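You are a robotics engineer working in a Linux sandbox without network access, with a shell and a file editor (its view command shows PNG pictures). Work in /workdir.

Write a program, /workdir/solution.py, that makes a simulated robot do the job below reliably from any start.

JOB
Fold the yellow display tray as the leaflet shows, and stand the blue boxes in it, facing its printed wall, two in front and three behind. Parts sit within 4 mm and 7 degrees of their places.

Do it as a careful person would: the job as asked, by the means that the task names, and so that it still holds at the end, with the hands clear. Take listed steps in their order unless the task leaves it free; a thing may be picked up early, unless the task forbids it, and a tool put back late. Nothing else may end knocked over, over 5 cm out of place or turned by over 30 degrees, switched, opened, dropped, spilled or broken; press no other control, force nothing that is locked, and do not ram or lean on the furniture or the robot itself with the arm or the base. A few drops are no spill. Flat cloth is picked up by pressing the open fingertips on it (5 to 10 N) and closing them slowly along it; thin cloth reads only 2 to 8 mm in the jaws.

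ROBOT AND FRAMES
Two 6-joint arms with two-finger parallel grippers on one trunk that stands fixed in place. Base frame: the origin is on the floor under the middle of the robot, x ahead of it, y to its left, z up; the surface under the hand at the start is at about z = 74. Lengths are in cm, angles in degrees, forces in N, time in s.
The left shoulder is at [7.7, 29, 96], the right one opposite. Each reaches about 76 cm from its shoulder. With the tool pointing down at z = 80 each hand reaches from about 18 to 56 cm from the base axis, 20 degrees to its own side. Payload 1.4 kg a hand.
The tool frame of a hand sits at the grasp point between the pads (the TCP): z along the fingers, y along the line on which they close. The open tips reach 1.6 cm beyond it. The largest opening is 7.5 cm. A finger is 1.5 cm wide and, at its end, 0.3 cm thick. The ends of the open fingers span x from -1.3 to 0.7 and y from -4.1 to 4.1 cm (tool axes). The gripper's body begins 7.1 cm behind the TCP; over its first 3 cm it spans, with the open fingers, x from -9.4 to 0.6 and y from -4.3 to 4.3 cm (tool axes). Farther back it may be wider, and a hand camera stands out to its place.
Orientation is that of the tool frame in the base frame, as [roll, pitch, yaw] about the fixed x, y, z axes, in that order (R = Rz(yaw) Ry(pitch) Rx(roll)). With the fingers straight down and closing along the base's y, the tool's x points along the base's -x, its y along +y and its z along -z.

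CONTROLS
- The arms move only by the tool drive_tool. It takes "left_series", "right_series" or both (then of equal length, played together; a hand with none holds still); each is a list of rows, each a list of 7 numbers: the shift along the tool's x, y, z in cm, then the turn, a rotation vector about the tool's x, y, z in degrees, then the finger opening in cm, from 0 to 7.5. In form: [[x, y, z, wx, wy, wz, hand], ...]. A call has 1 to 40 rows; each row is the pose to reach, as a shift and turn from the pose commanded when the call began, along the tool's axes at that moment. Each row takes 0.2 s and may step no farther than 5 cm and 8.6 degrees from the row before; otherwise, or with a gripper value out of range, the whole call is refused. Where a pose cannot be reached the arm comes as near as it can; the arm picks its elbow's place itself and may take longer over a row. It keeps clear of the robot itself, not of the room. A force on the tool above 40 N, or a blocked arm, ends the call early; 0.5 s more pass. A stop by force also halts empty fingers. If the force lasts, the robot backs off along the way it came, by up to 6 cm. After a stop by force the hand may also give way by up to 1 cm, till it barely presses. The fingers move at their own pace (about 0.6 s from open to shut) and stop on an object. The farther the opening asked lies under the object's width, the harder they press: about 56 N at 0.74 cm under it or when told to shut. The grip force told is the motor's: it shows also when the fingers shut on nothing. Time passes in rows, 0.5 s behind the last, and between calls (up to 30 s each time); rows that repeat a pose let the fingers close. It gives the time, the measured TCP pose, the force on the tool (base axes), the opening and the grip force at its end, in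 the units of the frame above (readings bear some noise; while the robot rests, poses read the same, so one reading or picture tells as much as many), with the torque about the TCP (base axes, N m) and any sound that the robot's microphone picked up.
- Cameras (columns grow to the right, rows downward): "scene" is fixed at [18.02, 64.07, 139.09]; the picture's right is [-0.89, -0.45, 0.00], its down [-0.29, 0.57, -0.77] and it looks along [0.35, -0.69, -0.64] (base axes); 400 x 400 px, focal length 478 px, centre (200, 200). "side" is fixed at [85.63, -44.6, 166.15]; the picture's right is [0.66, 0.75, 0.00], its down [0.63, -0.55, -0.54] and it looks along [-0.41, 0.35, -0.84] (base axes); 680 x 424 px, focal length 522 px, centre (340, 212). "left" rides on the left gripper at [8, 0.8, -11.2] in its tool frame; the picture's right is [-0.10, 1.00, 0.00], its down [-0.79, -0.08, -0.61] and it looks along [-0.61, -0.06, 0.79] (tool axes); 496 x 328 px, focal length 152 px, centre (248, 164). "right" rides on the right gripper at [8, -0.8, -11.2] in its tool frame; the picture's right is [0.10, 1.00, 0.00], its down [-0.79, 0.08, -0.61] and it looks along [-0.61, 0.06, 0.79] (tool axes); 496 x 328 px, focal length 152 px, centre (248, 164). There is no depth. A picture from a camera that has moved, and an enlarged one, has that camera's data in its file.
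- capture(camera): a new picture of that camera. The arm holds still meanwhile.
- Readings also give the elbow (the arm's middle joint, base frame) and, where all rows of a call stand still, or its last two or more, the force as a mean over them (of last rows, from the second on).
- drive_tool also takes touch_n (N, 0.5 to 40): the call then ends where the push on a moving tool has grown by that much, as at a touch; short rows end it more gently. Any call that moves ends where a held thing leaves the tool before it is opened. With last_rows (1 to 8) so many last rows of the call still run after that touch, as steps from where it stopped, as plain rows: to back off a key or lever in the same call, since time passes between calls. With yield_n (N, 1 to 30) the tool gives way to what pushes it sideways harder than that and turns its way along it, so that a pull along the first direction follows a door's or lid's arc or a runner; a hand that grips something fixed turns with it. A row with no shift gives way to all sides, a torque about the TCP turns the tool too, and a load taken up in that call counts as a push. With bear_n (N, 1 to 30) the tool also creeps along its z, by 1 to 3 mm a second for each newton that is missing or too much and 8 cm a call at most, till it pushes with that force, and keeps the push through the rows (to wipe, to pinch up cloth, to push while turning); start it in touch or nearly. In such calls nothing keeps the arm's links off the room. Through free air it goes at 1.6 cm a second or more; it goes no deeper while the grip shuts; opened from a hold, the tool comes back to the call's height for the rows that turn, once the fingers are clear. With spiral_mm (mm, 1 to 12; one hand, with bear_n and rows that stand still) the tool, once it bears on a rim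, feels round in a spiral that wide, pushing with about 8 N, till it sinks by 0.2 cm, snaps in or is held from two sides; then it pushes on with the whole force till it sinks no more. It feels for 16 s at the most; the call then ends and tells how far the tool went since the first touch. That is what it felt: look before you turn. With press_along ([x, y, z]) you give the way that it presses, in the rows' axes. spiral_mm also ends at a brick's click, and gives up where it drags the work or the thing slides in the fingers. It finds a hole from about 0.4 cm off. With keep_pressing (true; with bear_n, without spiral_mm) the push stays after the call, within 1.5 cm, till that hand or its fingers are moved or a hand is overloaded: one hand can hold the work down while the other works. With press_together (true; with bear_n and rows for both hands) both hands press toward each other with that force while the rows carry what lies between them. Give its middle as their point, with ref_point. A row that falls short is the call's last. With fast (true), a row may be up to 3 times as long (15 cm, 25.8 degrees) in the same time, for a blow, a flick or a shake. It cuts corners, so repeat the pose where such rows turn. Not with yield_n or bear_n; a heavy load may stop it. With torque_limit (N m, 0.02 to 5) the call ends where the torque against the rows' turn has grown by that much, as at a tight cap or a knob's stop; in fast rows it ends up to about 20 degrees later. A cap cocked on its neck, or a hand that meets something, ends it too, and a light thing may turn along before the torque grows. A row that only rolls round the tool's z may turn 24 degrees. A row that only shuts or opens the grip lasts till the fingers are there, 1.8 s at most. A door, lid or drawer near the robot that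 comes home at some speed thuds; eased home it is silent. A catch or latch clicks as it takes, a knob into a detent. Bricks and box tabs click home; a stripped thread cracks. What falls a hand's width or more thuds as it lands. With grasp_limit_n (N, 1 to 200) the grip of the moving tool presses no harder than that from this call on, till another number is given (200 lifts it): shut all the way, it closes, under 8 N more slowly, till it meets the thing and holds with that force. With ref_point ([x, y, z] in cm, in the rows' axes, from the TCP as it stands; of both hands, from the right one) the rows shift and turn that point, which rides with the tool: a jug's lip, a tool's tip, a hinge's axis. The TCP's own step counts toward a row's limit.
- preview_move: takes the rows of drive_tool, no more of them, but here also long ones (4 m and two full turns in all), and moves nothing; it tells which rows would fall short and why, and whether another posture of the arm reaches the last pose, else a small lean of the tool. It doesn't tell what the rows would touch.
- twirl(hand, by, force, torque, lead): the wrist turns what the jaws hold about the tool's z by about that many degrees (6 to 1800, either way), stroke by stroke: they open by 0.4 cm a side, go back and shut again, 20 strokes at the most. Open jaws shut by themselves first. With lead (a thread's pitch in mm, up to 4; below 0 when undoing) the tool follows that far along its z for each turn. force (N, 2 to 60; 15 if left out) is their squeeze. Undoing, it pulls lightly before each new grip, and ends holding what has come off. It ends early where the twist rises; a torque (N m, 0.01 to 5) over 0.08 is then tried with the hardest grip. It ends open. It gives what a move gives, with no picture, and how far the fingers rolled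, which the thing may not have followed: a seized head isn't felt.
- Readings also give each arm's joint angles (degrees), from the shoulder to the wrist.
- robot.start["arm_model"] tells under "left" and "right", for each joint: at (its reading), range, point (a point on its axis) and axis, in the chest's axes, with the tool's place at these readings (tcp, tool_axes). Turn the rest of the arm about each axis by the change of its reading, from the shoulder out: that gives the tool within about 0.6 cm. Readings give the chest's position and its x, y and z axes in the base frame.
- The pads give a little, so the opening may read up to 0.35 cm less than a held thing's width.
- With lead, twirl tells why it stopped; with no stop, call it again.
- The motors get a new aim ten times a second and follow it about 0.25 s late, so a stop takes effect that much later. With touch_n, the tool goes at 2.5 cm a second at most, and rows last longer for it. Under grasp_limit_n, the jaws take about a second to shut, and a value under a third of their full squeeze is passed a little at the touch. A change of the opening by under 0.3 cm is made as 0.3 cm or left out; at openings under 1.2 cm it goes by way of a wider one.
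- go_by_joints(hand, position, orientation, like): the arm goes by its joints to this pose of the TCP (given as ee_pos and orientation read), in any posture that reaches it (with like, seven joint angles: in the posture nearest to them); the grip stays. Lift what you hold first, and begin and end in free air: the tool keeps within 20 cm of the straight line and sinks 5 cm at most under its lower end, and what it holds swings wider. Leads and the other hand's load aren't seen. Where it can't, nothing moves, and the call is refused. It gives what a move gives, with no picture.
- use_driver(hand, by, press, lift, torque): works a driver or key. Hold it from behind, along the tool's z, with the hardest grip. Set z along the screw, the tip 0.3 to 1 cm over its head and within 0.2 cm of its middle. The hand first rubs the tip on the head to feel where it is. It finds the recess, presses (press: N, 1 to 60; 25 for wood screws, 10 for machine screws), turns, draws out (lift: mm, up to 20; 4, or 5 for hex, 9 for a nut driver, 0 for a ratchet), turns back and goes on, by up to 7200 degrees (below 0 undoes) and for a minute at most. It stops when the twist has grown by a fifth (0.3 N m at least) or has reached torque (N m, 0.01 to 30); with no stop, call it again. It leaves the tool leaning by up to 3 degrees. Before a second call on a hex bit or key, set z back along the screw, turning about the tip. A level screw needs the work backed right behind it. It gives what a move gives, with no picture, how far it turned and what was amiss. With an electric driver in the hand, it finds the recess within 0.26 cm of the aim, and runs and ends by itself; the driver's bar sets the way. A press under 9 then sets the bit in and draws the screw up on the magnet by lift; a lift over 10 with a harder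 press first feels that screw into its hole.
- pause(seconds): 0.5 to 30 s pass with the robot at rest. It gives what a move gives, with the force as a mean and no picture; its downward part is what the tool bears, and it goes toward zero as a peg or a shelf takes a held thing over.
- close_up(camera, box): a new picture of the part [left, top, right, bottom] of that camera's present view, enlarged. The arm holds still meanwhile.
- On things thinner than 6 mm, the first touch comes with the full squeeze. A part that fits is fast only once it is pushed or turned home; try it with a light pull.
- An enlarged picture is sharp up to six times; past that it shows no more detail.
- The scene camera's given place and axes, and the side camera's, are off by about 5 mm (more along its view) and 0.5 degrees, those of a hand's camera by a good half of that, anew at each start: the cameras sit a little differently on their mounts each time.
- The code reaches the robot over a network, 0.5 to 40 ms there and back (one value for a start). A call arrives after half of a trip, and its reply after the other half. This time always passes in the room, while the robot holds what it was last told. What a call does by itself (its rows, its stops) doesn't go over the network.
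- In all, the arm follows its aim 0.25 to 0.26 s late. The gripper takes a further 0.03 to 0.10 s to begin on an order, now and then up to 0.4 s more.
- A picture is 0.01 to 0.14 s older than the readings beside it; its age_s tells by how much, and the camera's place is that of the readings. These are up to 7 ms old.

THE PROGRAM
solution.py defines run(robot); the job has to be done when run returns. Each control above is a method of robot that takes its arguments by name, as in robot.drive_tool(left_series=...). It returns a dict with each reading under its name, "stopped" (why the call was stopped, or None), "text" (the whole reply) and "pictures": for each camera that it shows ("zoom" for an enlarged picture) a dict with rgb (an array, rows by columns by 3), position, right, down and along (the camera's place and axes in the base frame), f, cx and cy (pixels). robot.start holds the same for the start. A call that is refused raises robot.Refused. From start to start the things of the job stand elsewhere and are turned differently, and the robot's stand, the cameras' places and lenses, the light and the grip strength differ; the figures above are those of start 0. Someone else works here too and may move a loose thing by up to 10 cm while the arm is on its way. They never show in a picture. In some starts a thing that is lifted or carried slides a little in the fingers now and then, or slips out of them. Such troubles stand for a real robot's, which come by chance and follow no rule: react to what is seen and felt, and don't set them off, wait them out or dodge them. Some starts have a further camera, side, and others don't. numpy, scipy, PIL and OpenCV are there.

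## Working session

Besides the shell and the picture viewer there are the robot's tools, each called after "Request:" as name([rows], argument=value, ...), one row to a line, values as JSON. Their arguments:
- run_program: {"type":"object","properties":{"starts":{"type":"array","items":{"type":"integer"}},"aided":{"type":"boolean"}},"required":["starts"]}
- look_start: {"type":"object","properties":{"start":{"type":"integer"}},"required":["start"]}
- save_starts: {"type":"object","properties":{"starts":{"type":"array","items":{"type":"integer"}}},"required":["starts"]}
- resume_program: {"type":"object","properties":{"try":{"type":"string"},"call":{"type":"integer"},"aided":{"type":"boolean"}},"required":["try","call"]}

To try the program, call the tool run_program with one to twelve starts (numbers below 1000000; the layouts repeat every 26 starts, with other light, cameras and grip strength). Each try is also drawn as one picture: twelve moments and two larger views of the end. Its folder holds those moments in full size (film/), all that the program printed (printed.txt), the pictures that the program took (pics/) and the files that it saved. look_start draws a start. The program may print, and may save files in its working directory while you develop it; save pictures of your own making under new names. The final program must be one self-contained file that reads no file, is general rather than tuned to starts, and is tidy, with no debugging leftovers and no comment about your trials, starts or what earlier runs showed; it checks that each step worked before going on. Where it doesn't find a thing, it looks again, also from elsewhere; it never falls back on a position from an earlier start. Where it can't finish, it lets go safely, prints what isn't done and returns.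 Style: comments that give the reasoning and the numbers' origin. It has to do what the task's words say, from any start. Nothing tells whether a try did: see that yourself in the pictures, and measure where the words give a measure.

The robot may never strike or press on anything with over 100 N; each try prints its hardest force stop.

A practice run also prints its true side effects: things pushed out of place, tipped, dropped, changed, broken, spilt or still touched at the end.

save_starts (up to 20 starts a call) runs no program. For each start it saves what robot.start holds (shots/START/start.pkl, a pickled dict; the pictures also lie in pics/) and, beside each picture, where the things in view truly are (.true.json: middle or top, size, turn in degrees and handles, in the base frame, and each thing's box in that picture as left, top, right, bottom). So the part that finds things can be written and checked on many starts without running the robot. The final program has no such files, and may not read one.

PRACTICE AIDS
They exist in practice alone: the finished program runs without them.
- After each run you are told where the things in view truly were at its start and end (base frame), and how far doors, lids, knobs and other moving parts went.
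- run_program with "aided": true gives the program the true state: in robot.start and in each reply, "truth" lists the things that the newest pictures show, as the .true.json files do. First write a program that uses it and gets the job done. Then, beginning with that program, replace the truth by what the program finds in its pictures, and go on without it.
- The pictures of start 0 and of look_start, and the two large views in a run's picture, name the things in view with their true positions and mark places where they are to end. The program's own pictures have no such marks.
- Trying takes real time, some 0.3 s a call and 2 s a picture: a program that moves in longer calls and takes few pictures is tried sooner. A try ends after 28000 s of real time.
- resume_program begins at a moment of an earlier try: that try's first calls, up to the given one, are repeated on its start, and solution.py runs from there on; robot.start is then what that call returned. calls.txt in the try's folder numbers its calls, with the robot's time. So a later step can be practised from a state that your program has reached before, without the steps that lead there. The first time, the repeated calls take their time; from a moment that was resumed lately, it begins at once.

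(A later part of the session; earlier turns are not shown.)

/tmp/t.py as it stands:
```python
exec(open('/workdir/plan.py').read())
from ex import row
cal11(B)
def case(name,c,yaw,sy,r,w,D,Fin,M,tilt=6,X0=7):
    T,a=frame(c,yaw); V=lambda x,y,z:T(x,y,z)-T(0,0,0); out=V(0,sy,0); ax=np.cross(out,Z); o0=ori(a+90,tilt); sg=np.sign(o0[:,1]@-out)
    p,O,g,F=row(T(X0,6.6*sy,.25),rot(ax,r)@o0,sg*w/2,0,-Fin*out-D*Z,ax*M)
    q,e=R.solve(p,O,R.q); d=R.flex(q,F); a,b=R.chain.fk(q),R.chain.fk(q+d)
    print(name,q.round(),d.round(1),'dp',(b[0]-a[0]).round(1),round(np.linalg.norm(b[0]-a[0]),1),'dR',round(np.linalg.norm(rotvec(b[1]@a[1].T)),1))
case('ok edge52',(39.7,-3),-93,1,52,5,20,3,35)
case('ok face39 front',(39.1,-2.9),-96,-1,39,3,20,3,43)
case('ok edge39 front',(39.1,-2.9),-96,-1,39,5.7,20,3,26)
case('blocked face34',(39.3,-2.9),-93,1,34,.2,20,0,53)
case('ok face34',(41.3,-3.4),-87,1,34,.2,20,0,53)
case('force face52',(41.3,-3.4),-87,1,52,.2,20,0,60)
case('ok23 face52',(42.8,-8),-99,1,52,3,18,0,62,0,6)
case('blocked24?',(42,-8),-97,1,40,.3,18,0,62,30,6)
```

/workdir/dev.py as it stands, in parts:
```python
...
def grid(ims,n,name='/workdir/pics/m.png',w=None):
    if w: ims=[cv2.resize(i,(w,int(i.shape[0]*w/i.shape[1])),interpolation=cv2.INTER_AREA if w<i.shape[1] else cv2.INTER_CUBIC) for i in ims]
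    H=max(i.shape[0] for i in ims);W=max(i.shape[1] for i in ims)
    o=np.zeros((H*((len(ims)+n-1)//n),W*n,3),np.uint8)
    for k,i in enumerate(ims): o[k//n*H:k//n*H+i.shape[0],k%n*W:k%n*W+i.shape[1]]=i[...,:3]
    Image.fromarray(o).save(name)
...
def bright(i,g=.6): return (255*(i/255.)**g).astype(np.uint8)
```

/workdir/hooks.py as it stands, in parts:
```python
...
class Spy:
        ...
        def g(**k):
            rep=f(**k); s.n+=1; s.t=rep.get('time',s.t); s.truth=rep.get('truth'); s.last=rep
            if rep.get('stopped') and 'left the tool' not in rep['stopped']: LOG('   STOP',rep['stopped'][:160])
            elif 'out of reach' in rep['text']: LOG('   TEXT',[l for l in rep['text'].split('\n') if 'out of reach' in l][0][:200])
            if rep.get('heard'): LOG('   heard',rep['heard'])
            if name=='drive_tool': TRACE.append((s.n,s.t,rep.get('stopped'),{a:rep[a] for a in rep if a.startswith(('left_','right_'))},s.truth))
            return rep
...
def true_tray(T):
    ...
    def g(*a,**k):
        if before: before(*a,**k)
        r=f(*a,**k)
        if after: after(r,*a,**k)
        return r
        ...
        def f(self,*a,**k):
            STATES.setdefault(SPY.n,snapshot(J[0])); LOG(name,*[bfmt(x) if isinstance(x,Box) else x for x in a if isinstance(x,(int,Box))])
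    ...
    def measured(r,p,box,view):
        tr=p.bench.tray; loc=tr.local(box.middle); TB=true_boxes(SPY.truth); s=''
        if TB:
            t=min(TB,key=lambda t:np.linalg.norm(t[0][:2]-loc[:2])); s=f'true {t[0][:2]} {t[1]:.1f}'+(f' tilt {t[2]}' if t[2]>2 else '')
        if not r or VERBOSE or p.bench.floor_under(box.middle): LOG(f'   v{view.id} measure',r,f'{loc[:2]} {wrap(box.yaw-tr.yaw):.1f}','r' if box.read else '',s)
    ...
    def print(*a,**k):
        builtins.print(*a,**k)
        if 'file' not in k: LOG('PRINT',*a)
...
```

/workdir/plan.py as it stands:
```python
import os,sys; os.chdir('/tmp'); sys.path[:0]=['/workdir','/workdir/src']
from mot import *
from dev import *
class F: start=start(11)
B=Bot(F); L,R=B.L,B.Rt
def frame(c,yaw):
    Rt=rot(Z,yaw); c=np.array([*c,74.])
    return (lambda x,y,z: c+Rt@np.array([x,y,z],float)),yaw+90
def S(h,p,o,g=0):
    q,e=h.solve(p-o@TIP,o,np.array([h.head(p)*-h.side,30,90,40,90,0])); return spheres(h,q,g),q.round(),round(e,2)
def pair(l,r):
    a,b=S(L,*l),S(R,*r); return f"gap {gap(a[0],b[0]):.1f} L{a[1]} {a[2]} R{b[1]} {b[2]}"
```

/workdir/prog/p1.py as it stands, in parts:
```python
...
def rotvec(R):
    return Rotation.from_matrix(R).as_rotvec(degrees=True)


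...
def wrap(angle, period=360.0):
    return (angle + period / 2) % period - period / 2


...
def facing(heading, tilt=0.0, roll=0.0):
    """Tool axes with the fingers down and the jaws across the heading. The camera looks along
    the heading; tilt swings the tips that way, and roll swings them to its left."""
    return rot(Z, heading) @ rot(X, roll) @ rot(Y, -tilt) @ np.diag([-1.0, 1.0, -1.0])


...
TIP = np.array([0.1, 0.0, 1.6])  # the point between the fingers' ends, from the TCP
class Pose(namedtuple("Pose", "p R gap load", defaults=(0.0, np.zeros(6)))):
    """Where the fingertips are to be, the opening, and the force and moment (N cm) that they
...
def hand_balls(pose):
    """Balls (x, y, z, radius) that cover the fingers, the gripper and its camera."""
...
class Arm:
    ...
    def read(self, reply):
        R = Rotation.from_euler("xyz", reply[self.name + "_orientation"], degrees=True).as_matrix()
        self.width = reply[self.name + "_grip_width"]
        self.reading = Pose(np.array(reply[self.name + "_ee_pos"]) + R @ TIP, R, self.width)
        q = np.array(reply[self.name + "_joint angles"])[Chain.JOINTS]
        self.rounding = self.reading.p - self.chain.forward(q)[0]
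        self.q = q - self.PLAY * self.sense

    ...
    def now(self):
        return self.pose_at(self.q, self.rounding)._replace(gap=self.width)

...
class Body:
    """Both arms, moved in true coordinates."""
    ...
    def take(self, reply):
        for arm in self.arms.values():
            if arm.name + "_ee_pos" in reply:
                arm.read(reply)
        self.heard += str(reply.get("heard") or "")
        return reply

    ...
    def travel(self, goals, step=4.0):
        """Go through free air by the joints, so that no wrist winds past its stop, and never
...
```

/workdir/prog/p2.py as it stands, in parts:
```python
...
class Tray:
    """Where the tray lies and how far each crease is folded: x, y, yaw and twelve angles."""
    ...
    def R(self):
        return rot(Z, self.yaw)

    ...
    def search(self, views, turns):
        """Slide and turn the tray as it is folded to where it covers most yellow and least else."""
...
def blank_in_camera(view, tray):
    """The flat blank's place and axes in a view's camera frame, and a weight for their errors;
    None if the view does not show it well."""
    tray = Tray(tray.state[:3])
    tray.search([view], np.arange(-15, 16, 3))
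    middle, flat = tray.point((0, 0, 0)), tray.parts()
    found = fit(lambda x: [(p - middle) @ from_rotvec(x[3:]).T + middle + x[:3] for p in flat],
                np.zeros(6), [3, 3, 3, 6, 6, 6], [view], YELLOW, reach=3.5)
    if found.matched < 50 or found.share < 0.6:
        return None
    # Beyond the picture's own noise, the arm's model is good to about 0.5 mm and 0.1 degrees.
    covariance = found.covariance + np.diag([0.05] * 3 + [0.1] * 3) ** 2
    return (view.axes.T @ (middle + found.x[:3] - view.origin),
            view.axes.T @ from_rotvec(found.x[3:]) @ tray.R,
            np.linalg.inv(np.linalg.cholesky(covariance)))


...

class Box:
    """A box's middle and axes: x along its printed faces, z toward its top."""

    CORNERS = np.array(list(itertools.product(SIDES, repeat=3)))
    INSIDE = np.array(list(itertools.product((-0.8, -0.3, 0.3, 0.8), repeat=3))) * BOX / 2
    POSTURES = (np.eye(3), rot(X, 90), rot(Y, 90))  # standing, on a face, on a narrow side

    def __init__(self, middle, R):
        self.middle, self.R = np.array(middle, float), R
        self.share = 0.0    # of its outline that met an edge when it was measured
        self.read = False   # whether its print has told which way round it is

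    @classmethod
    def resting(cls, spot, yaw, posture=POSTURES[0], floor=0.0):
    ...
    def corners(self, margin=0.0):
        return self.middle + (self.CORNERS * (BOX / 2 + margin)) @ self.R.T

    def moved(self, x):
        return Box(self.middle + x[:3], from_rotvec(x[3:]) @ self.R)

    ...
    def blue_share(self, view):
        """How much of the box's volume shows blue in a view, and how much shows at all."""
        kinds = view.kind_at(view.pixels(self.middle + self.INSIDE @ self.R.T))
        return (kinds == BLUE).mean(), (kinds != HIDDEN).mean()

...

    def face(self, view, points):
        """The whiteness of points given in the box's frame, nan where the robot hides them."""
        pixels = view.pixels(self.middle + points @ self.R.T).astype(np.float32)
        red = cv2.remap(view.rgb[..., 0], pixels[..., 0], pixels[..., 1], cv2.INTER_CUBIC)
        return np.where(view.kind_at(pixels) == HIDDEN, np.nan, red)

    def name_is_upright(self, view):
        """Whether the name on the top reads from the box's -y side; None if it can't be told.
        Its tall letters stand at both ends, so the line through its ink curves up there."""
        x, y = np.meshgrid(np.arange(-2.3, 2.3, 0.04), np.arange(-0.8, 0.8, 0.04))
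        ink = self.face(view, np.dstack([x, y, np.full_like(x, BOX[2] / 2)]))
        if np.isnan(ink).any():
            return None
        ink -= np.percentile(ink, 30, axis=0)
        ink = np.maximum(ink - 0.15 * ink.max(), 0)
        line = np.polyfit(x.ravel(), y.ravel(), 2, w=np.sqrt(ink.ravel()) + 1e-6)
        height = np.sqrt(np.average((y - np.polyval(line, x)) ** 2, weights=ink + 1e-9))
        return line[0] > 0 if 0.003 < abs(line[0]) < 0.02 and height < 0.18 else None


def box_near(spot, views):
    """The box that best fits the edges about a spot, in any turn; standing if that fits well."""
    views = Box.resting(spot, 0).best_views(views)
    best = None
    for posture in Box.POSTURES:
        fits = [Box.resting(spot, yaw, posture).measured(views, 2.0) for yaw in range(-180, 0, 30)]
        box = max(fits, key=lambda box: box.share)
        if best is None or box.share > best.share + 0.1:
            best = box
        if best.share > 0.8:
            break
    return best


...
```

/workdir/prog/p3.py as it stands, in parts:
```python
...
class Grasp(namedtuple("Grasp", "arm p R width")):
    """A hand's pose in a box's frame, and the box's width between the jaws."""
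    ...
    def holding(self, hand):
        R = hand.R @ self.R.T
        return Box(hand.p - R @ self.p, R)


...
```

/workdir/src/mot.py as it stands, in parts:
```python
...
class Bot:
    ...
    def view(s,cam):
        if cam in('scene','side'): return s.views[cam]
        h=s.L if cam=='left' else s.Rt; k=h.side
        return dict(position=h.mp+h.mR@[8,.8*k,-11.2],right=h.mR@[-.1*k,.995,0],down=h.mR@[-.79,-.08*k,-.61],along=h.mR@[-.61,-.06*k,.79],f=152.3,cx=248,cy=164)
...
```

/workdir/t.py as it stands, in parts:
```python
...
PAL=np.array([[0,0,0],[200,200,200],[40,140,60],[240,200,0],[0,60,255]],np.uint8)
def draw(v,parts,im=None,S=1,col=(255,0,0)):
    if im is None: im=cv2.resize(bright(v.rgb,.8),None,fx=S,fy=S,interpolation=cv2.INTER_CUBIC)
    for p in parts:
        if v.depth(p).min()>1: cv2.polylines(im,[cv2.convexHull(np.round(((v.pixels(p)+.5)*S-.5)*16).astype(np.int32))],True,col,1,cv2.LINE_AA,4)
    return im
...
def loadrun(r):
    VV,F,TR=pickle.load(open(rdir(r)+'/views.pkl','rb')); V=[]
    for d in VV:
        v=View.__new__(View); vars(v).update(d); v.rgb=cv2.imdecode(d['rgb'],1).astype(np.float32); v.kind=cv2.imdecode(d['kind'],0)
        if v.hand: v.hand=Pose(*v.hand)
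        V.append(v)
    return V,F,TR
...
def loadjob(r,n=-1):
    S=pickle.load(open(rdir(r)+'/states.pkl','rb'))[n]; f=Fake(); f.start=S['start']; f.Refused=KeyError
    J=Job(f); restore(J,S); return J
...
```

View /workdir/pics/m.png

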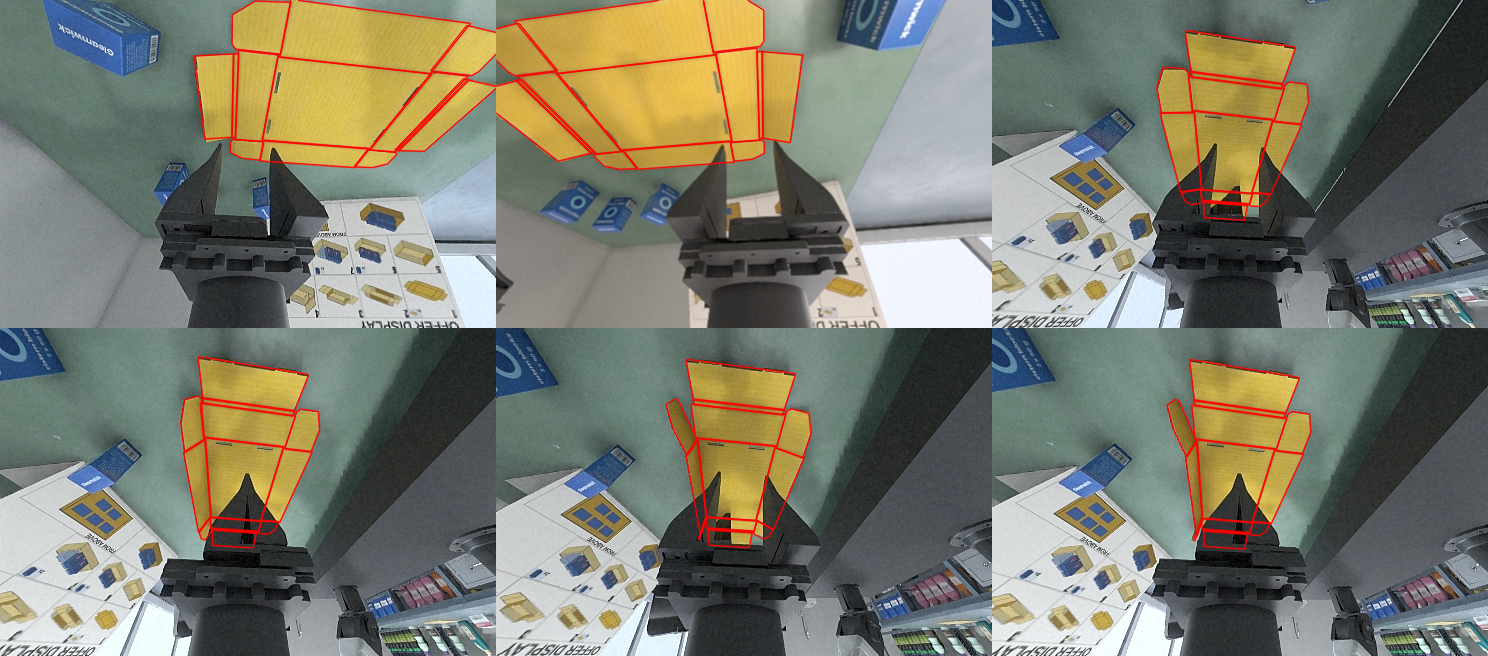

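```bash
cd /workdir && grep -n -A12 "def jump" src/mot.py
cat > solution.py <<'EOF'
import pickle,re
exec(open('/workdir/prog/p1.py').read())
np.set_printoptions(precision=2,suppress=True)
def run(robot):
    o=open('out.txt','w'); P=lambda *a: print(*a,file=o,flush=True)
    B=Body(robot); R=B.arms[1]; D=[]
    B.travel({a:Pose(np.array([32.,-40*a.sx,92]),facing(0)) for a in B.arms.values()})
    def prev(poses):
        p0,R0=R.sent[:2]
        return robot.preview_move(right_series=[[float(v) for v in (*(R0.T@(p-Rr@TIP-p0)+TIP),*rotvec(R0.T@Rr),g)] for p,Rr,g,_ in poses])
    first=True
    for y in (0,-8,-16,-24,-42):
      B.travel({R:Pose(np.array([38.,y,86]),facing(30))})
      for h,t,r,z in [(0,0,0,75),(0,0,0,81),(0,0,0,87),(0,20,0,75),(90,0,-40,75),(90,0,0,75),(90,0,0,86)]:
        xs=np.arange(36,16,-.5); ps=[Pose(np.array([x,y,z]),facing(h,t,r)) for x in xs]
        rep=prev(ps)
        if first: P(rep); first=False
        m=re.search(r'row (\d+)([^\n]{0,60})',rep['text'])
        if m:
            k=int(m[1])-1; b=hand_balls(ps[k]); i=(b[:,0]-b[:,3]).argmin(); P(y,h,t,r,z,'x',xs[k],b[i],m[2]); D.append((tuple(ps[k]),m[2]))
        else: P(y,h,t,r,z,'free')
    home=Pose(np.array([36.,-14,77]),facing(0)); B.travel({R:home}); P(R.now.p-home.p)
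    p0,R0=R.sent[:2]; rows=[[float(v) for v in (*(R0.T@[-2.*k,0,0]),0,0,0,0)] for k in range(1,9)]
    rep=B.take(robot.drive_tool(right_series=rows)); P({k:v for k,v in rep.items() if 'reach' in k or k=='stopped'},R.now.p)
    k=int(re.search(r'row (\d+)',rep['text'])[1]); R.sent=R.sent._replace(p=p0+[-2.*k,0,0]); R.aim=R.now; R.aim_q=R.q
    B.travel({R:home}); P(k,R.now.p-home.p,rotvec(R.now.R@home.R.T))
    pickle.dump(D,open('log.pkl','wb'))
EOF
```

```text
55:    def jump(s, h, p, R):
56-        q,e=h.solve(np.array(p,float),R,h.q)
57-        if e>.1: say('IK short',e)
58-        cp,cR=h.chain.fk(q)
59-        r=s.took(s.r.go_by_joints(hand=h.name, position=[float(v) for v in cp], orientation=rpy(cR)))
60-        for o in(s.L,s.Rt): o.cp,o.cR,o.p,o.R,o.qd,o.push=o.mp,o.mR,o.tp,o.tR,o.q,np.zeros(3)
61-        h.p=np.array(p,float); h.R=R; h.cp,h.cR=cp,cR; h.qd=q; h.dirn=np.zeros(6)
62-        return r
63-    def drive(s, paths, ff=1., **kw):
64-        n=max(len(v) for v in paths.values()); C={}; Q={h:[(h.qd,h.g)]*n for h in(s.L,s.Rt)}
65-        for h,v in paths.items():
66-            C[h]=[]; worst=0; Q[h]=[]
67-            for p,R,g,F in v+[v[-1]]*(n-len(v)):
```

Request:
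run_program(starts=[0], aided=true)

```text
start 0: the program crashed; ended at 19 s after 43 calls; force stops 0; side effects: none; picture: runs/065_start0/film.png
truly, at the start (base frame, cm): yellow display tray middle [50.9, -3.4, 74.1], turned -59.0 degrees; cistern block box middle [43.1, 26.6, 78.1], turned -28.0 degrees; cistern block box middle [53.5, 29.0, 78.1], turned -102.0 degrees; cistern block box middle [38.4, -32.9, 78.1], turned -128.0 degrees; cistern block box middle [46.3, -30.3, 78.1], turned -74.0 degrees; cistern block box middle [68.0, -26.2, 78.1], turned 79.0 degrees; yellow display tray left inner wall middle [40.6, 13.6, 74.1], turned to 0.0 degrees (shut 90.0, open 0.0); yellow display tray left front ear middle [35.6, 3.7, 74.1], turned to 0.0 degrees (shut 90.0, open 0.0); yellow display tray left wall top middle [42.1, 11.1, 74.1], turned to 0.0 degrees (shut 90.0, open 0.0); yellow display tray left outer wall middle [43.7, 8.6, 74.1], turned to 0.0 degrees (shut 90.0, open 0.0); yellow display tray left back ear middle [51.7, 13.5, 74.1], turned to 0.0 degrees (shut 90.0, open 0.0); yellow display tray front wall middle [42.8, -8.4, 74.1], turned to 0.0 degrees (shut 90.0, open 0.0); yellow display tray back wall middle [59.1, 1.6, 74.1], turned to 0.0 degrees (shut 90.0, open 0.0); yellow display tray right front ear middle [50.2, -20.3, 74.1], turned to 0.0 degrees (shut 90.0, open 0.0); yellow display tray right outer wall middle [58.2, -15.4, 74.1], turned to 0.0 degrees (shut 90.0, open 0.0)
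truly, at the end (base frame, cm): yellow display tray middle [50.9, -3.4, 74.1], turned -59.0 degrees; cistern block box middle [43.1, 26.6, 78.1], turned -28.0 degrees; cistern block box middle [53.5, 29.0, 78.1], turned -102.0 degrees; cistern block box middle [38.4, -32.9, 78.1], turned -128.0 degrees; cistern block box middle [46.3, -30.3, 78.1], turned -74.0 degrees; cistern block box middle [68.0, -26.2, 78.1], turned 79.0 degrees; yellow display tray front wall middle [42.8, -8.4, 74.1], turned to 0.0 degrees (shut 90.0, open 0.0); yellow display tray left front ear middle [35.6, 3.7, 74.1], turned to 0.0 degrees (shut 90.0, open 0.0); yellow display tray right front ear middle [50.2, -20.3, 74.1], turned to 0.0 degrees (shut 90.0, open 0.0); yellow display tray left outer wall middle [43.7, 8.6, 74.1], turned to 0.0 degrees (shut 90.0, open 0.0); yellow display tray left inner wall middle [40.6, 13.6, 74.1], turned to 0.0 degrees (shut 90.0, open 0.0); yellow display tray left wall top middle [42.1, 11.1, 74.1], turned to 0.0 degrees (shut 90.0, open 0.0); yellow display tray left back ear middle [51.7, 13.5, 74.1], turned to 0.0 degrees (shut 90.0, open 0.0); yellow display tray right outer wall middle [58.2, -15.4, 74.1], turned to 0.0 degrees (shut 90.0, open 0.0); yellow display tray right wall top middle [59.7, -17.9, 74.1], turned to 0.0 degrees (shut 90.0, open 0.0); yellow display tray right inner wall middle [61.3, -20.4, 74.1], turned to 0.0 degrees (shut 90.0, open 0.0)
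truly, parts that move: yellow display tray left inner wall turns from 90 (shut) to 0 (open) degrees: 0 at the start, 0 to 0 on the way, 0 at the end; yellow display tray left front ear turns from 90 (shut) to 0 (open) degrees: 0 at the start, 0 to 0 on the way, 0 at the end; yellow display tray left wall top turns from 90 (shut) to 0 (open) degrees: 0 at the start, 0 to 0 on the way, 0 at the end; yellow display tray left outer wall turns from 90 (shut) to 0 (open) degrees: 0 at the start, 0 to 0 on the way, 0 at the end; yellow display tray left back ear turns from 90 (shut) to 0 (open) degrees: 0 at the start, 0 to 0 on the way, 0 at the end; yellow display tray front wall turns from 90 (shut) to 0 (open) degrees: 0 at the start, 0 to 0 on the way, 0 at the end; yellow display tray back wall turns from 90 (shut) to 0 (open) degrees: 0 at the start, 0 to 0 on the way, 0 at the end; yellow display tray right front ear turns from 90 (shut) to 0 (open) degrees: 0 at the start, 0 to 0 on the way, 0 at the end
Traceback (most recent call last):
  File "solution.py", line 25, in run
    k=int(re.search(r'row (\d+)',rep['text'])[1]); R.sent=R.sent._replace(p=p0+[-2.*k,0,0]); R.aim=R.now; R.aim_q=R.q
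          ~~~~~~~~~~~~~~~~~~~~~~~~~~~~~~~~~~~^^^
TypeError: 'NoneType' object is not subscriptable
```

```bash
cd /workdir && cat runs/065*/out.txt | cut -c1-900
```

```text
{'stopped': None, 'text': "right hand would fall short: row 40 (row 40: the arm would meet the robot's body; short by 0.5 cm and 0.0 degrees; no clear posture reaches the last pose from here; it does with the tool turned by [-11.0, 11.0, 0.0] degrees about the base axes)", 'right hand would fall short': "row 40 (row 40: the arm would meet the robot's body; short by 0.5 cm and 0.0 degrees; no clear posture reaches the last pose from here; it does with the tool turned by [-11.0, 11.0, 0.0] degrees about the base axes)", 'truth': [{'name': 'yellow display tray', 'centre': [50.9, -3.4, 74.1], 'size': [22.6, 13.8, 0.3], 'yaw': -59.0, 'tilt': 0, 'foot_top_z': [74.0, 74.3]}, {'name': 'cistern block box', 'centre': [43.1, 26.6, 78.1], 'size': [5.4, 3.6, 8.2], 'yaw': -28.0, 'tilt': 0, 'foot_top_z': [74.0, 82.2]}, {'name': 'cistern block box', 'centre': [53.5, 29.0, 78.1], 'size': [5.4, 3.6, 8.2],
0 0 0 0 75 x 16.5 [ 8.3  0.  88.3  2. ]  (row 40: the arm would meet the robot's body; short by 0.5 
0 0 0 0 81 x 16.5 [ 8.3  0.  94.3  2. ]  (row 40: the arm would meet the robot's body; short by 0.5 
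0 0 0 0 87 free
0 0 20 0 75 x 30.0 [17.75  0.   84.69  2.  ] , 14, 15, 16, 17, 18, 19, 20, 21, 22, 23, 24, 25, 26, 27, 28
0 90 0 -40 75 x 28.5 [16.54  4.4  89.25  3.2 ] , 17, 18, 19, 20, 21, 22, 23, 24, 25, 26, 27, 28, 29, 30, 31
0 90 0 0 75 x 20.0 [17.1  8.  85.2  1.9] , 34, 35, 36, 37, 38, 39, 40 (row 33: the arm would meet the
0 90 0 0 86 free
-8 0 0 0 75 x 16.5 [ 8.3 -8.  88.3  2. ]  (row 40: the arm would meet the robot's body; short by 0.5 
-8 0 0 0 81 x 16.5 [ 8.3 -8.  94.3  2. ]  (row 40: the arm would meet the robot's body; short by 0.5 
-8 0 0 0 87 free
-8 0 20 0 75 x 30.0 [17.75 -8.   84.69  2.  ] , 14, 15, 16, 17, 18, 19, 20, 21, 22, 23, 24, 25, 26, 27, 28
-8 90 0 -40 75 x 28.5 [16.54 -3.6  89.25  3.2 ] , 17, 18, 19, 20, 21, 22, 23, 24, 25, 26, 27, 28, 29, 30, 31
-8 90 0 0 75 x 20.0 [17.1  0.  85.2  1.9] , 34, 35, 36, 37, 38, 39, 40 (row 33: the arm would meet the
-8 90 0 0 86 free
-16 0 0 0 75 x 16.5 [  8.3 -16.   88.3   2. ]  (row 40: the arm would meet the robot's body; short by 0.5 
-16 0 0 0 81 x 16.5 [  8.3 -16.   94.3   2. ]  (row 40: the arm would meet the robot's body; short by 0.5 
-16 0 0 0 87 free
-16 0 20 0 75 x 30.0 [ 17.75 -16.    84.69   2.  ] , 14, 15, 16, 17, 18, 19, 20, 21, 22, 23, 24, 25, 26, 27, 28
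-16 90 0 -40 75 x 28.5 [ 16.54 -11.6   89.25   3.2 ] , 17, 18, 19, 20, 21, 22, 23, 24, 25, 26, 27, 28, 29, 30, 31
-16 90 0 0 75 x 20.0 [17.1 -8.  85.2  1.9] , 34, 35, 36, 37, 38, 39, 40 (row 33: the arm would meet the
-16 90 0 0 86 free
-24 0 0 0 75 x 19.0 [ 10.8 -24.   88.3   2. ] , 36, 37, 38, 39, 40 (row 35: the arm would meet the robot's
-24 0 0 0 81 x 20.5 [ 12.3 -24.   94.3   2. ] , 33, 34, 35, 36, 37, 38, 39, 40 (row 32: the arm would meet
-24 0 0 0 87 x 18.0 [  9.8 -24.  100.3   2. ] , 38, 39, 40 (row 37: the arm would meet the robot's body; s
-24 0 20 0 75 x 30.0 [ 17.75 -24.    84.69   2.  ] , 14, 15, 16, 17, 18, 19, 20, 21, 22, 23, 24, 25, 26, 27, 28
-24 90 0 -40 75 x 28.5 [ 16.54 -19.6   89.25   3.2 ] , 17, 18, 19, 20, 21, 22, 23, 24, 25, 26, 27, 28, 29, 30, 31
-24 90 0 0 75 x 20.0 [ 17.1 -16.   85.2   1.9] , 34, 35, 36, 37, 38, 39, 40 (row 33: the arm would meet the
-24 90 0 0 86 free
-42 0 0 0 75 x 16.5 [  8.3 -42.   88.3   2. ]  (row 40: the arm would meet the robot's body; short by 0.5 
-42 0 0 0 81 x 16.5 [  8.3 -42.   94.3   2. ]  (row 40: the arm would meet the robot's body; short by 0.5 
-42 0 0 0 87 free
-42 0 20 0 75 x 30.0 [ 17.75 -42.    84.69   2.  ] , 14, 15, 16, 17, 18, 19, 20, 21, 22, 23, 24, 25, 26, 27, 28
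-42 90 0 -40 75 x 29.5 [ 17.54 -37.6   89.25   3.2 ] , 15, 16, 17, 18, 19, 20, 21, 22, 23, 24, 25, 26, 27, 28, 29
-42 90 0 0 75 x 20.0 [ 17.1 -34.   85.2   1.9] , 34, 35, 36, 37, 38, 39, 40 (row 33: the arm would meet the
-42 90 0 0 86 x 19.0 [ 16.1 -34.   96.2   1.9] , 36, 37, 38, 39, 40 (row 35: joint 6 at its end (1 is at th
[-0.14  0.08 -0.1 ]
{'stopped': None} [ 19.62 -13.98  76.53]
```

```bash
cd /workdir; python3 -c "
from t import *
V,F,TR=loadrun('064_start1')
grid([bright(V[i].rgb,.8) for i in (18,19,20,28,39,40)],3)
"
```

```text
(no output)
```

View /workdir/pics/m.png

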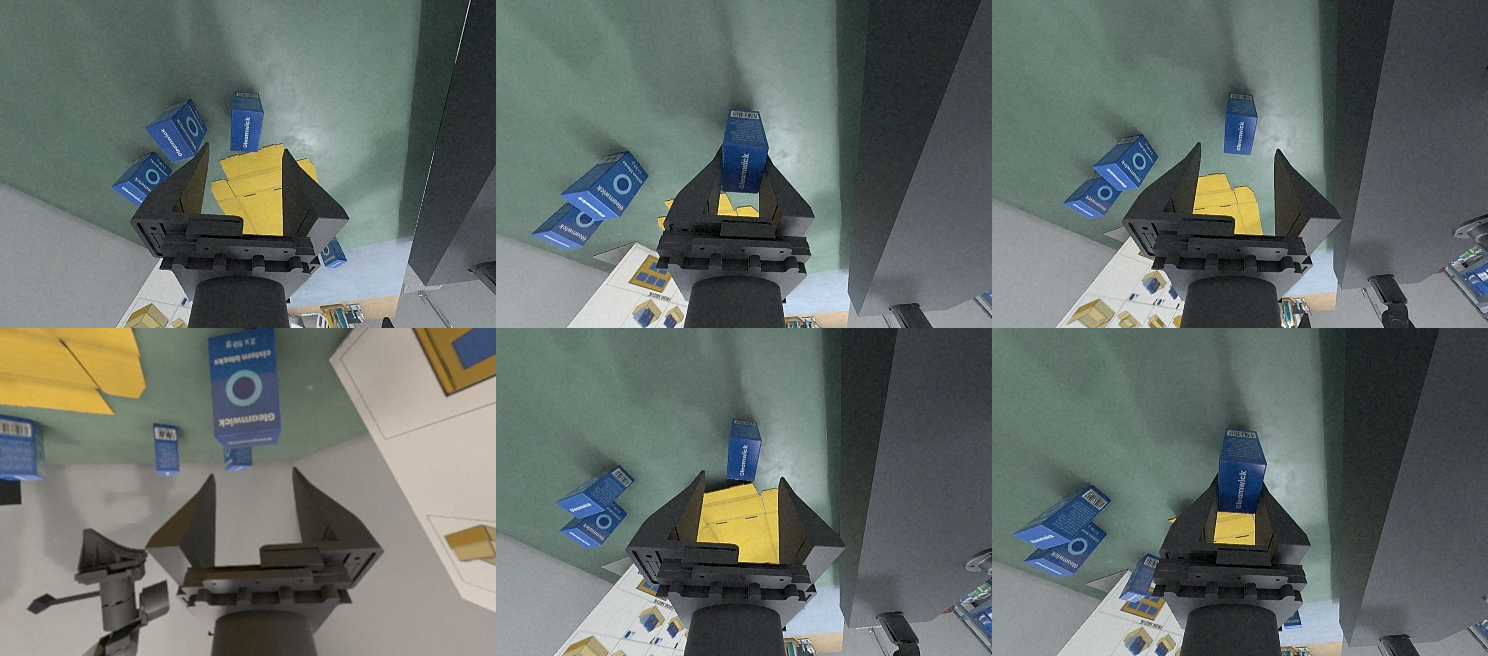

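```bash
cd /workdir && python3 -c "
from t import *
V,F,TR=loadrun('064_start1')
ims=[];ks=[]
S=3
for i in (19,23,39,40):
    v=V[i]; g=Grasp(None,(BOX[2]/2-1.8)*Z+facing(0)[:,2],facing(0),3.6); b=g.holding(v.hand)
    if i==39:
        b=[x for x in loadjob('064_start1',173).bench.boxes if x.middle[0]<28][0]
    c=lambda im: im[70*S:210*S,190*S:310*S]
    ims.append(c(draw(v,[b.corners()],S=S))); ks.append(c(draw(v,[b.corners()],im=cv2.resize(PAL[v.kind],None,fx=S,fy=S,interpolation=0),S=S)))
    print(i,[(t['centre'],t['tilt']) for t in v.truth if t['name'].startswith('cis') and t['centre'][2]>78.3], b.middle)
grid(ims+ks,4)
"
```

```text
19 [([28.3, -28.5, 79.9], 0)] [ 27.22 -28.85  79.51]
23 [([31.2, 28.1, 79.8], 0)] [30.41 27.96 79.5 ]
39 [] [ 27.46 -28.92  78.1 ]
40 [([26.6, -29.4, 79.9], 0)] [ 26.   -29.01  79.61]
```

View /workdir/pics/m.png

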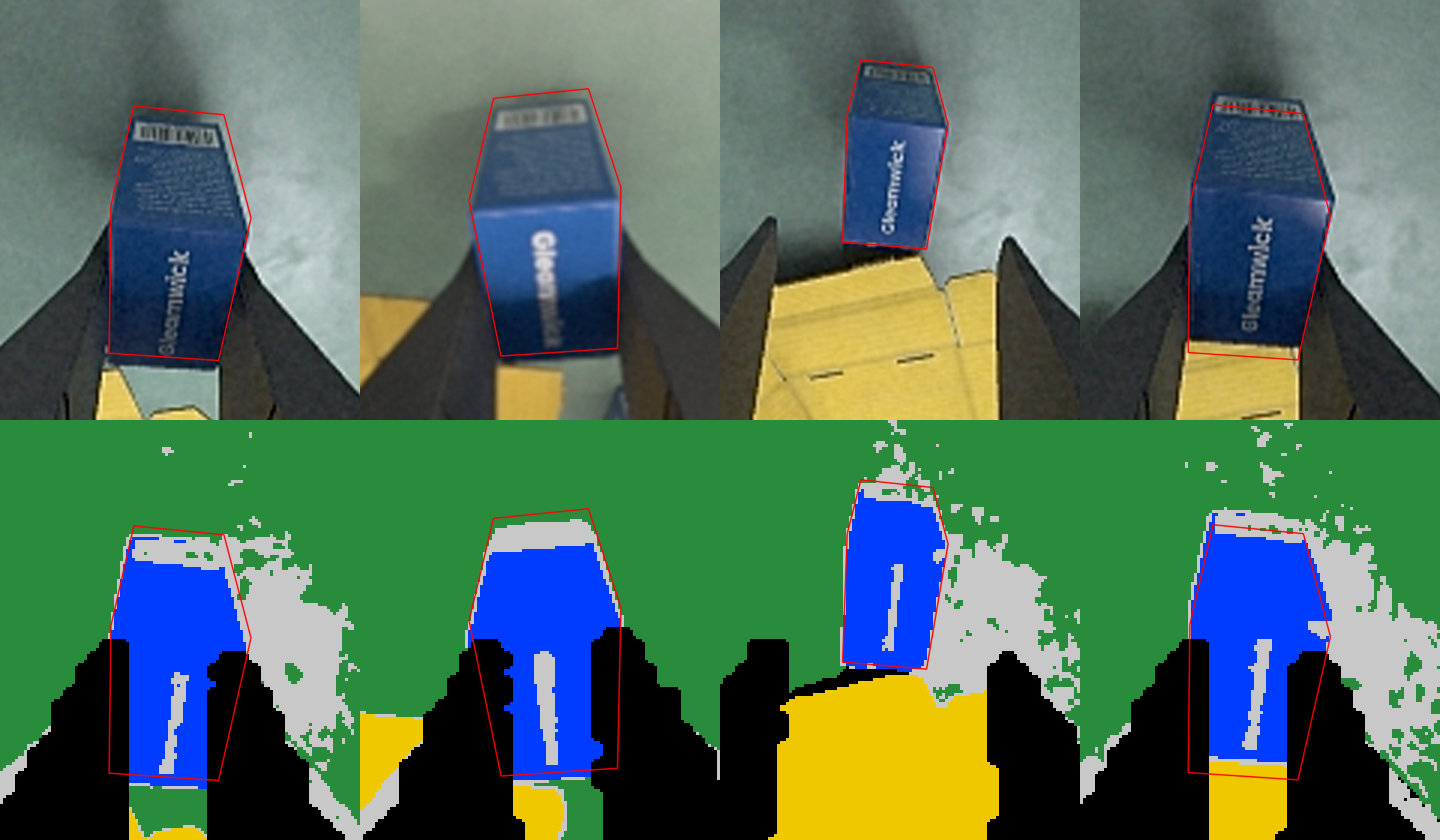

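```bash
cd /workdir && python3 - <<'EOF'
s=open('prog/p2.py').read()
old=s[s.index("    def name_is_upright"):s.index("def box_near")]
new='''    def by_name(self, view):
        """This box moved so that the white name lies along the middle of its top, and turned so
        that it reads from its -y side; None if the view does not show the name well."""
        box = Box(self.middle, self.R)
        x, y = np.meshgrid(np.arange(-3, 3.01, 0.04), np.arange(-1.4, 1.41, 0.04))
        for band in (0.9, 0.6, 0.45):
            ink = box.whiteness(view, np.dstack([x, y, np.full_like(x, BOX[2] / 2)]))
            ink = cv2.morphologyEx(ink, cv2.MORPH_TOPHAT, np.ones((27, 1))) * (np.abs(y) < band)
            level = np.median(ink.max(0))
            inked = np.clip(3 * ink.max(0) / (level + 1) - 1, 0, 1)
            inked = cv2.morphologyEx(inked[None], cv2.MORPH_CLOSE, np.ones((1, 7)))[0]
            inked = np.r_[np.minimum.accumulate(inked[75::-1])[:0:-1], np.minimum.accumulate(inked[75:])]
            ink = np.maximum(ink - 0.2 * level, 0) * inked + 1e-9
            line = np.polyfit(x.ravel(), y.ravel(), 2, w=np.sqrt(ink.ravel()))
            along = inked @ x[0] / (inked.sum() + 1e-9)
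            box = box.moved(np.r_[box.R @ [along, np.average(y, weights=ink), 0],
                                  box.R[:, 2] * np.degrees(line[1] + 2 * line[0] * along)])
        height = np.sqrt(np.average((y - np.polyval(line, x)) ** 2, weights=ink))
        box.info = (level, 0.04 * inked.sum(), height, line[0] * 100)
        if level < 15 or abs(0.04 * inked.sum() - self.NAME) > 0.25 or height > 0.2:
            return None
        # The tall letters stand at both ends, so the line through the ink curves up there.
        box.read = 0.003 < abs(line[0]) < 0.02
        if box.read and line[0] < 0:
            box.R = box.R @ rot(Z, 180)
        return box


'''
s=s.replace(old,new)
old=s[s.index("    def face(self"):s.index("    def by_name")]
new='''    def whiteness(self, view, points):
        """The red light from points given in the box's frame: blue card has hardly any."""
        pixels = view.pixels(self.middle + points @ self.R.T).astype(np.float32)
        return cv2.remap(view.rgb[..., 0], pixels[..., 0], pixels[..., 1], cv2.INTER_CUBIC)

'''
s=s.replace(old,new)
s=s.replace("    POSTURES = (np.eye(3)","    NAME = 4.3  # the length of the name on its top\n    POSTURES = (np.eye(3)")
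open('prog/p2.py','w').write(s)
EOF
cat > t6.py <<'EOF'
from t import *
Box.NAME=4.3
src=open('prog/p2.py').read(); src=src[src.index('class Box'):src.index('def box_near')].replace("            return None\n        # The tall","            pass\n        # The tall"); exec(src)
for r in sys.argv[1:]:
    V,F,TR=loadrun(r); f=F[0]; est=Tray(f['after'][:3]); tru=Tray(true_tray(V[f['views'][-1]].truth)[:3])
    B=loadjob(r,38).bench.boxes
    for b in B:
        TB=[t for v in V[:18] for t in v.truth if t['name'].startswith('cis')]
        t=min(TB,key=lambda t:np.linalg.norm(np.array(t['centre'])-b.middle)); 
        if abs(wrap(t['yaw']-b.yaw))>90: b.R=b.R@rot(Z,180)
        for i,v in enumerate(V[:19]):
            d=v.origin-b.middle-4.1*Z; el=np.degrees(np.arcsin(d[2]/np.linalg.norm(d)))
            if b.blue_share(v)[1]<.9 or np.linalg.norm(d)>30 or el<30: continue
            n=b.by_name(v)
            print(r,i,f'd{np.linalg.norm(d):.0f} el{el:.0f}',((n.middle-b.middle)@b.R)[:2],f'{wrap(n.yaw-b.yaw):.1f}',n.read,np.array(n.info))
EOF
python3 t6.py 064_start0 064_start1
```

```text
Traceback (most recent call last):
  File "/workdir/t6.py", line 15, in <module>
    print(r,i,f'd{np.linalg.norm(d):.0f} el{el:.0f}',((n.middle-b.middle)@b.R)[:2],f'{wrap(n.yaw-b.yaw):.1f}',n.read,np.array(n.info))
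                                                       ^^^^^^^^
AttributeError: 'NoneType' object has no attribute 'middle'
```

```bash
cd /workdir && python3 - <<'EOF'
s=open('t6.py').read()
s=s.replace("; exec(src)","; import t as _t; exec(src,vars(_t))")
open('t6.py','w').write(s)
EOF
python3 t6.py 064_start0 064_start1
```

```text
064_start0 18 d27 el36 [-0.29 -0.22] 1.2 True [87.57  4.01  0.13  0.76]
064_start0 0 d29 el52 [ 0.11 -0.11] -0.9 True [82.69  3.99  0.16  0.47]
064_start0 1 d21 el67 [-0.05 -0.15] -1.4 True [135.22   3.97   0.13   0.71]
064_start0 7 d26 el33 [-0.03 -0.12] -1.1 True [83.    4.03  0.13  0.75]
064_start0 8 d28 el33 [-0.04 -0.12] -1.1 True [95.9   4.08  0.15  1.35]
064_start0 18 d18 el63 [ 0.23 -0.05] -1.5 True [74.13  3.92  0.13  1.37]
064_start0 10 d25 el53 [-0.04 -0.16] 0.4 False [77.8   4.04  0.14 -0.01]
064_start0 10 d21 el73 [-0.07 -0.13] 0.3 True [118.26   4.     0.13   1.32]
064_start0 13 d29 el53 [-0.15 -0.17] 0.7 True [86.97  4.01  0.14  0.75]
064_start0 16 d21 el44 [-0.    0.02] 0.5 True [95.03  4.    0.13  0.69]
064_start0 17 d24 el43 [-0.1  -0.09] -0.1 True [95.91  3.96  0.15  1.03]
064_start0 0 d25 el66 [0.16 0.02] 0.6 True [110.65   4.02   0.15   0.82]
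064_start0 8 d26 el36 [-0.01 -0.15] -0.4 True [99.57  3.94  0.15  0.63]
064_start0 18 d20 el53 [0.14 0.19] 0.5 True [105.08   3.92   0.14   0.46]
064_start1 2 d24 el50 [ 0.   -0.13] 0.4 True [140.71   3.97   0.13   0.86]
064_start1 1 d22 el62 [-0.07 -0.13] 0.3 True [163.54   4.01   0.13   0.94]
064_start1 7 d26 el33 [0.06 0.03] 0.9 True [98.31  4.03  0.13  0.77]
064_start1 8 d28 el35 [-0.01 -0.07] 0.5 True [116.01   3.97   0.14   0.42]
064_start1 18 d21 el51 [-0.08 -0.02] 0.1 True [110.61   4.     0.12   0.99]
064_start1 0 d26 el62 [-0.02 -0.15] -0.7 True [145.8    4.06   0.13   1.63]
064_start1 2 d19 el73 [ 0.03 -0.11] 0.3 True [130.4    3.94   0.12   0.76]
064_start1 4 d27 el56 [-0.01 -0.19] -0.1 True [120.8    3.94   0.12   0.95]
064_start1 7 d19 el48 [-0.1  -0.04] 0.3 True [131.78   3.73   0.13   1.12]
064_start1 8 d22 el47 [-0.01 -0.14] 0.2 True [162.68   3.95   0.13   0.84]
064_start1 18 d18 el63 [-0.08 -0.11] 0.4 True [109.62   4.03   0.12   0.83]
064_start1 9 d26 el63 [ 0.02 -0.08] -0.9 True [135.14   4.02   0.16   1.09]
064_start1 11 d19 el64 [ 0.09 -0.07] -0.5 True [127.49   3.99   0.12   0.76]
064_start1 13 d25 el64 [-0.   -0.08] -0.4 True [147.37   4.02   0.13   0.89]
064_start1 15 d29 el31 [ 0.   -0.09] 0.1 True [129.72   4.17   0.15   0.94]
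064_start1 16 d17 el57 [-0.04 -0.1 ] -0.4 True [142.71   4.01   0.12   0.97]
064_start1 17 d19 el55 [-0.03 -0.06] -0.4 True [144.17   4.04   0.13   1.06]
064_start1 10 d23 el59 [-0.05 -0.19] -0.8 True [128.29   4.06   0.15   1.18]
```

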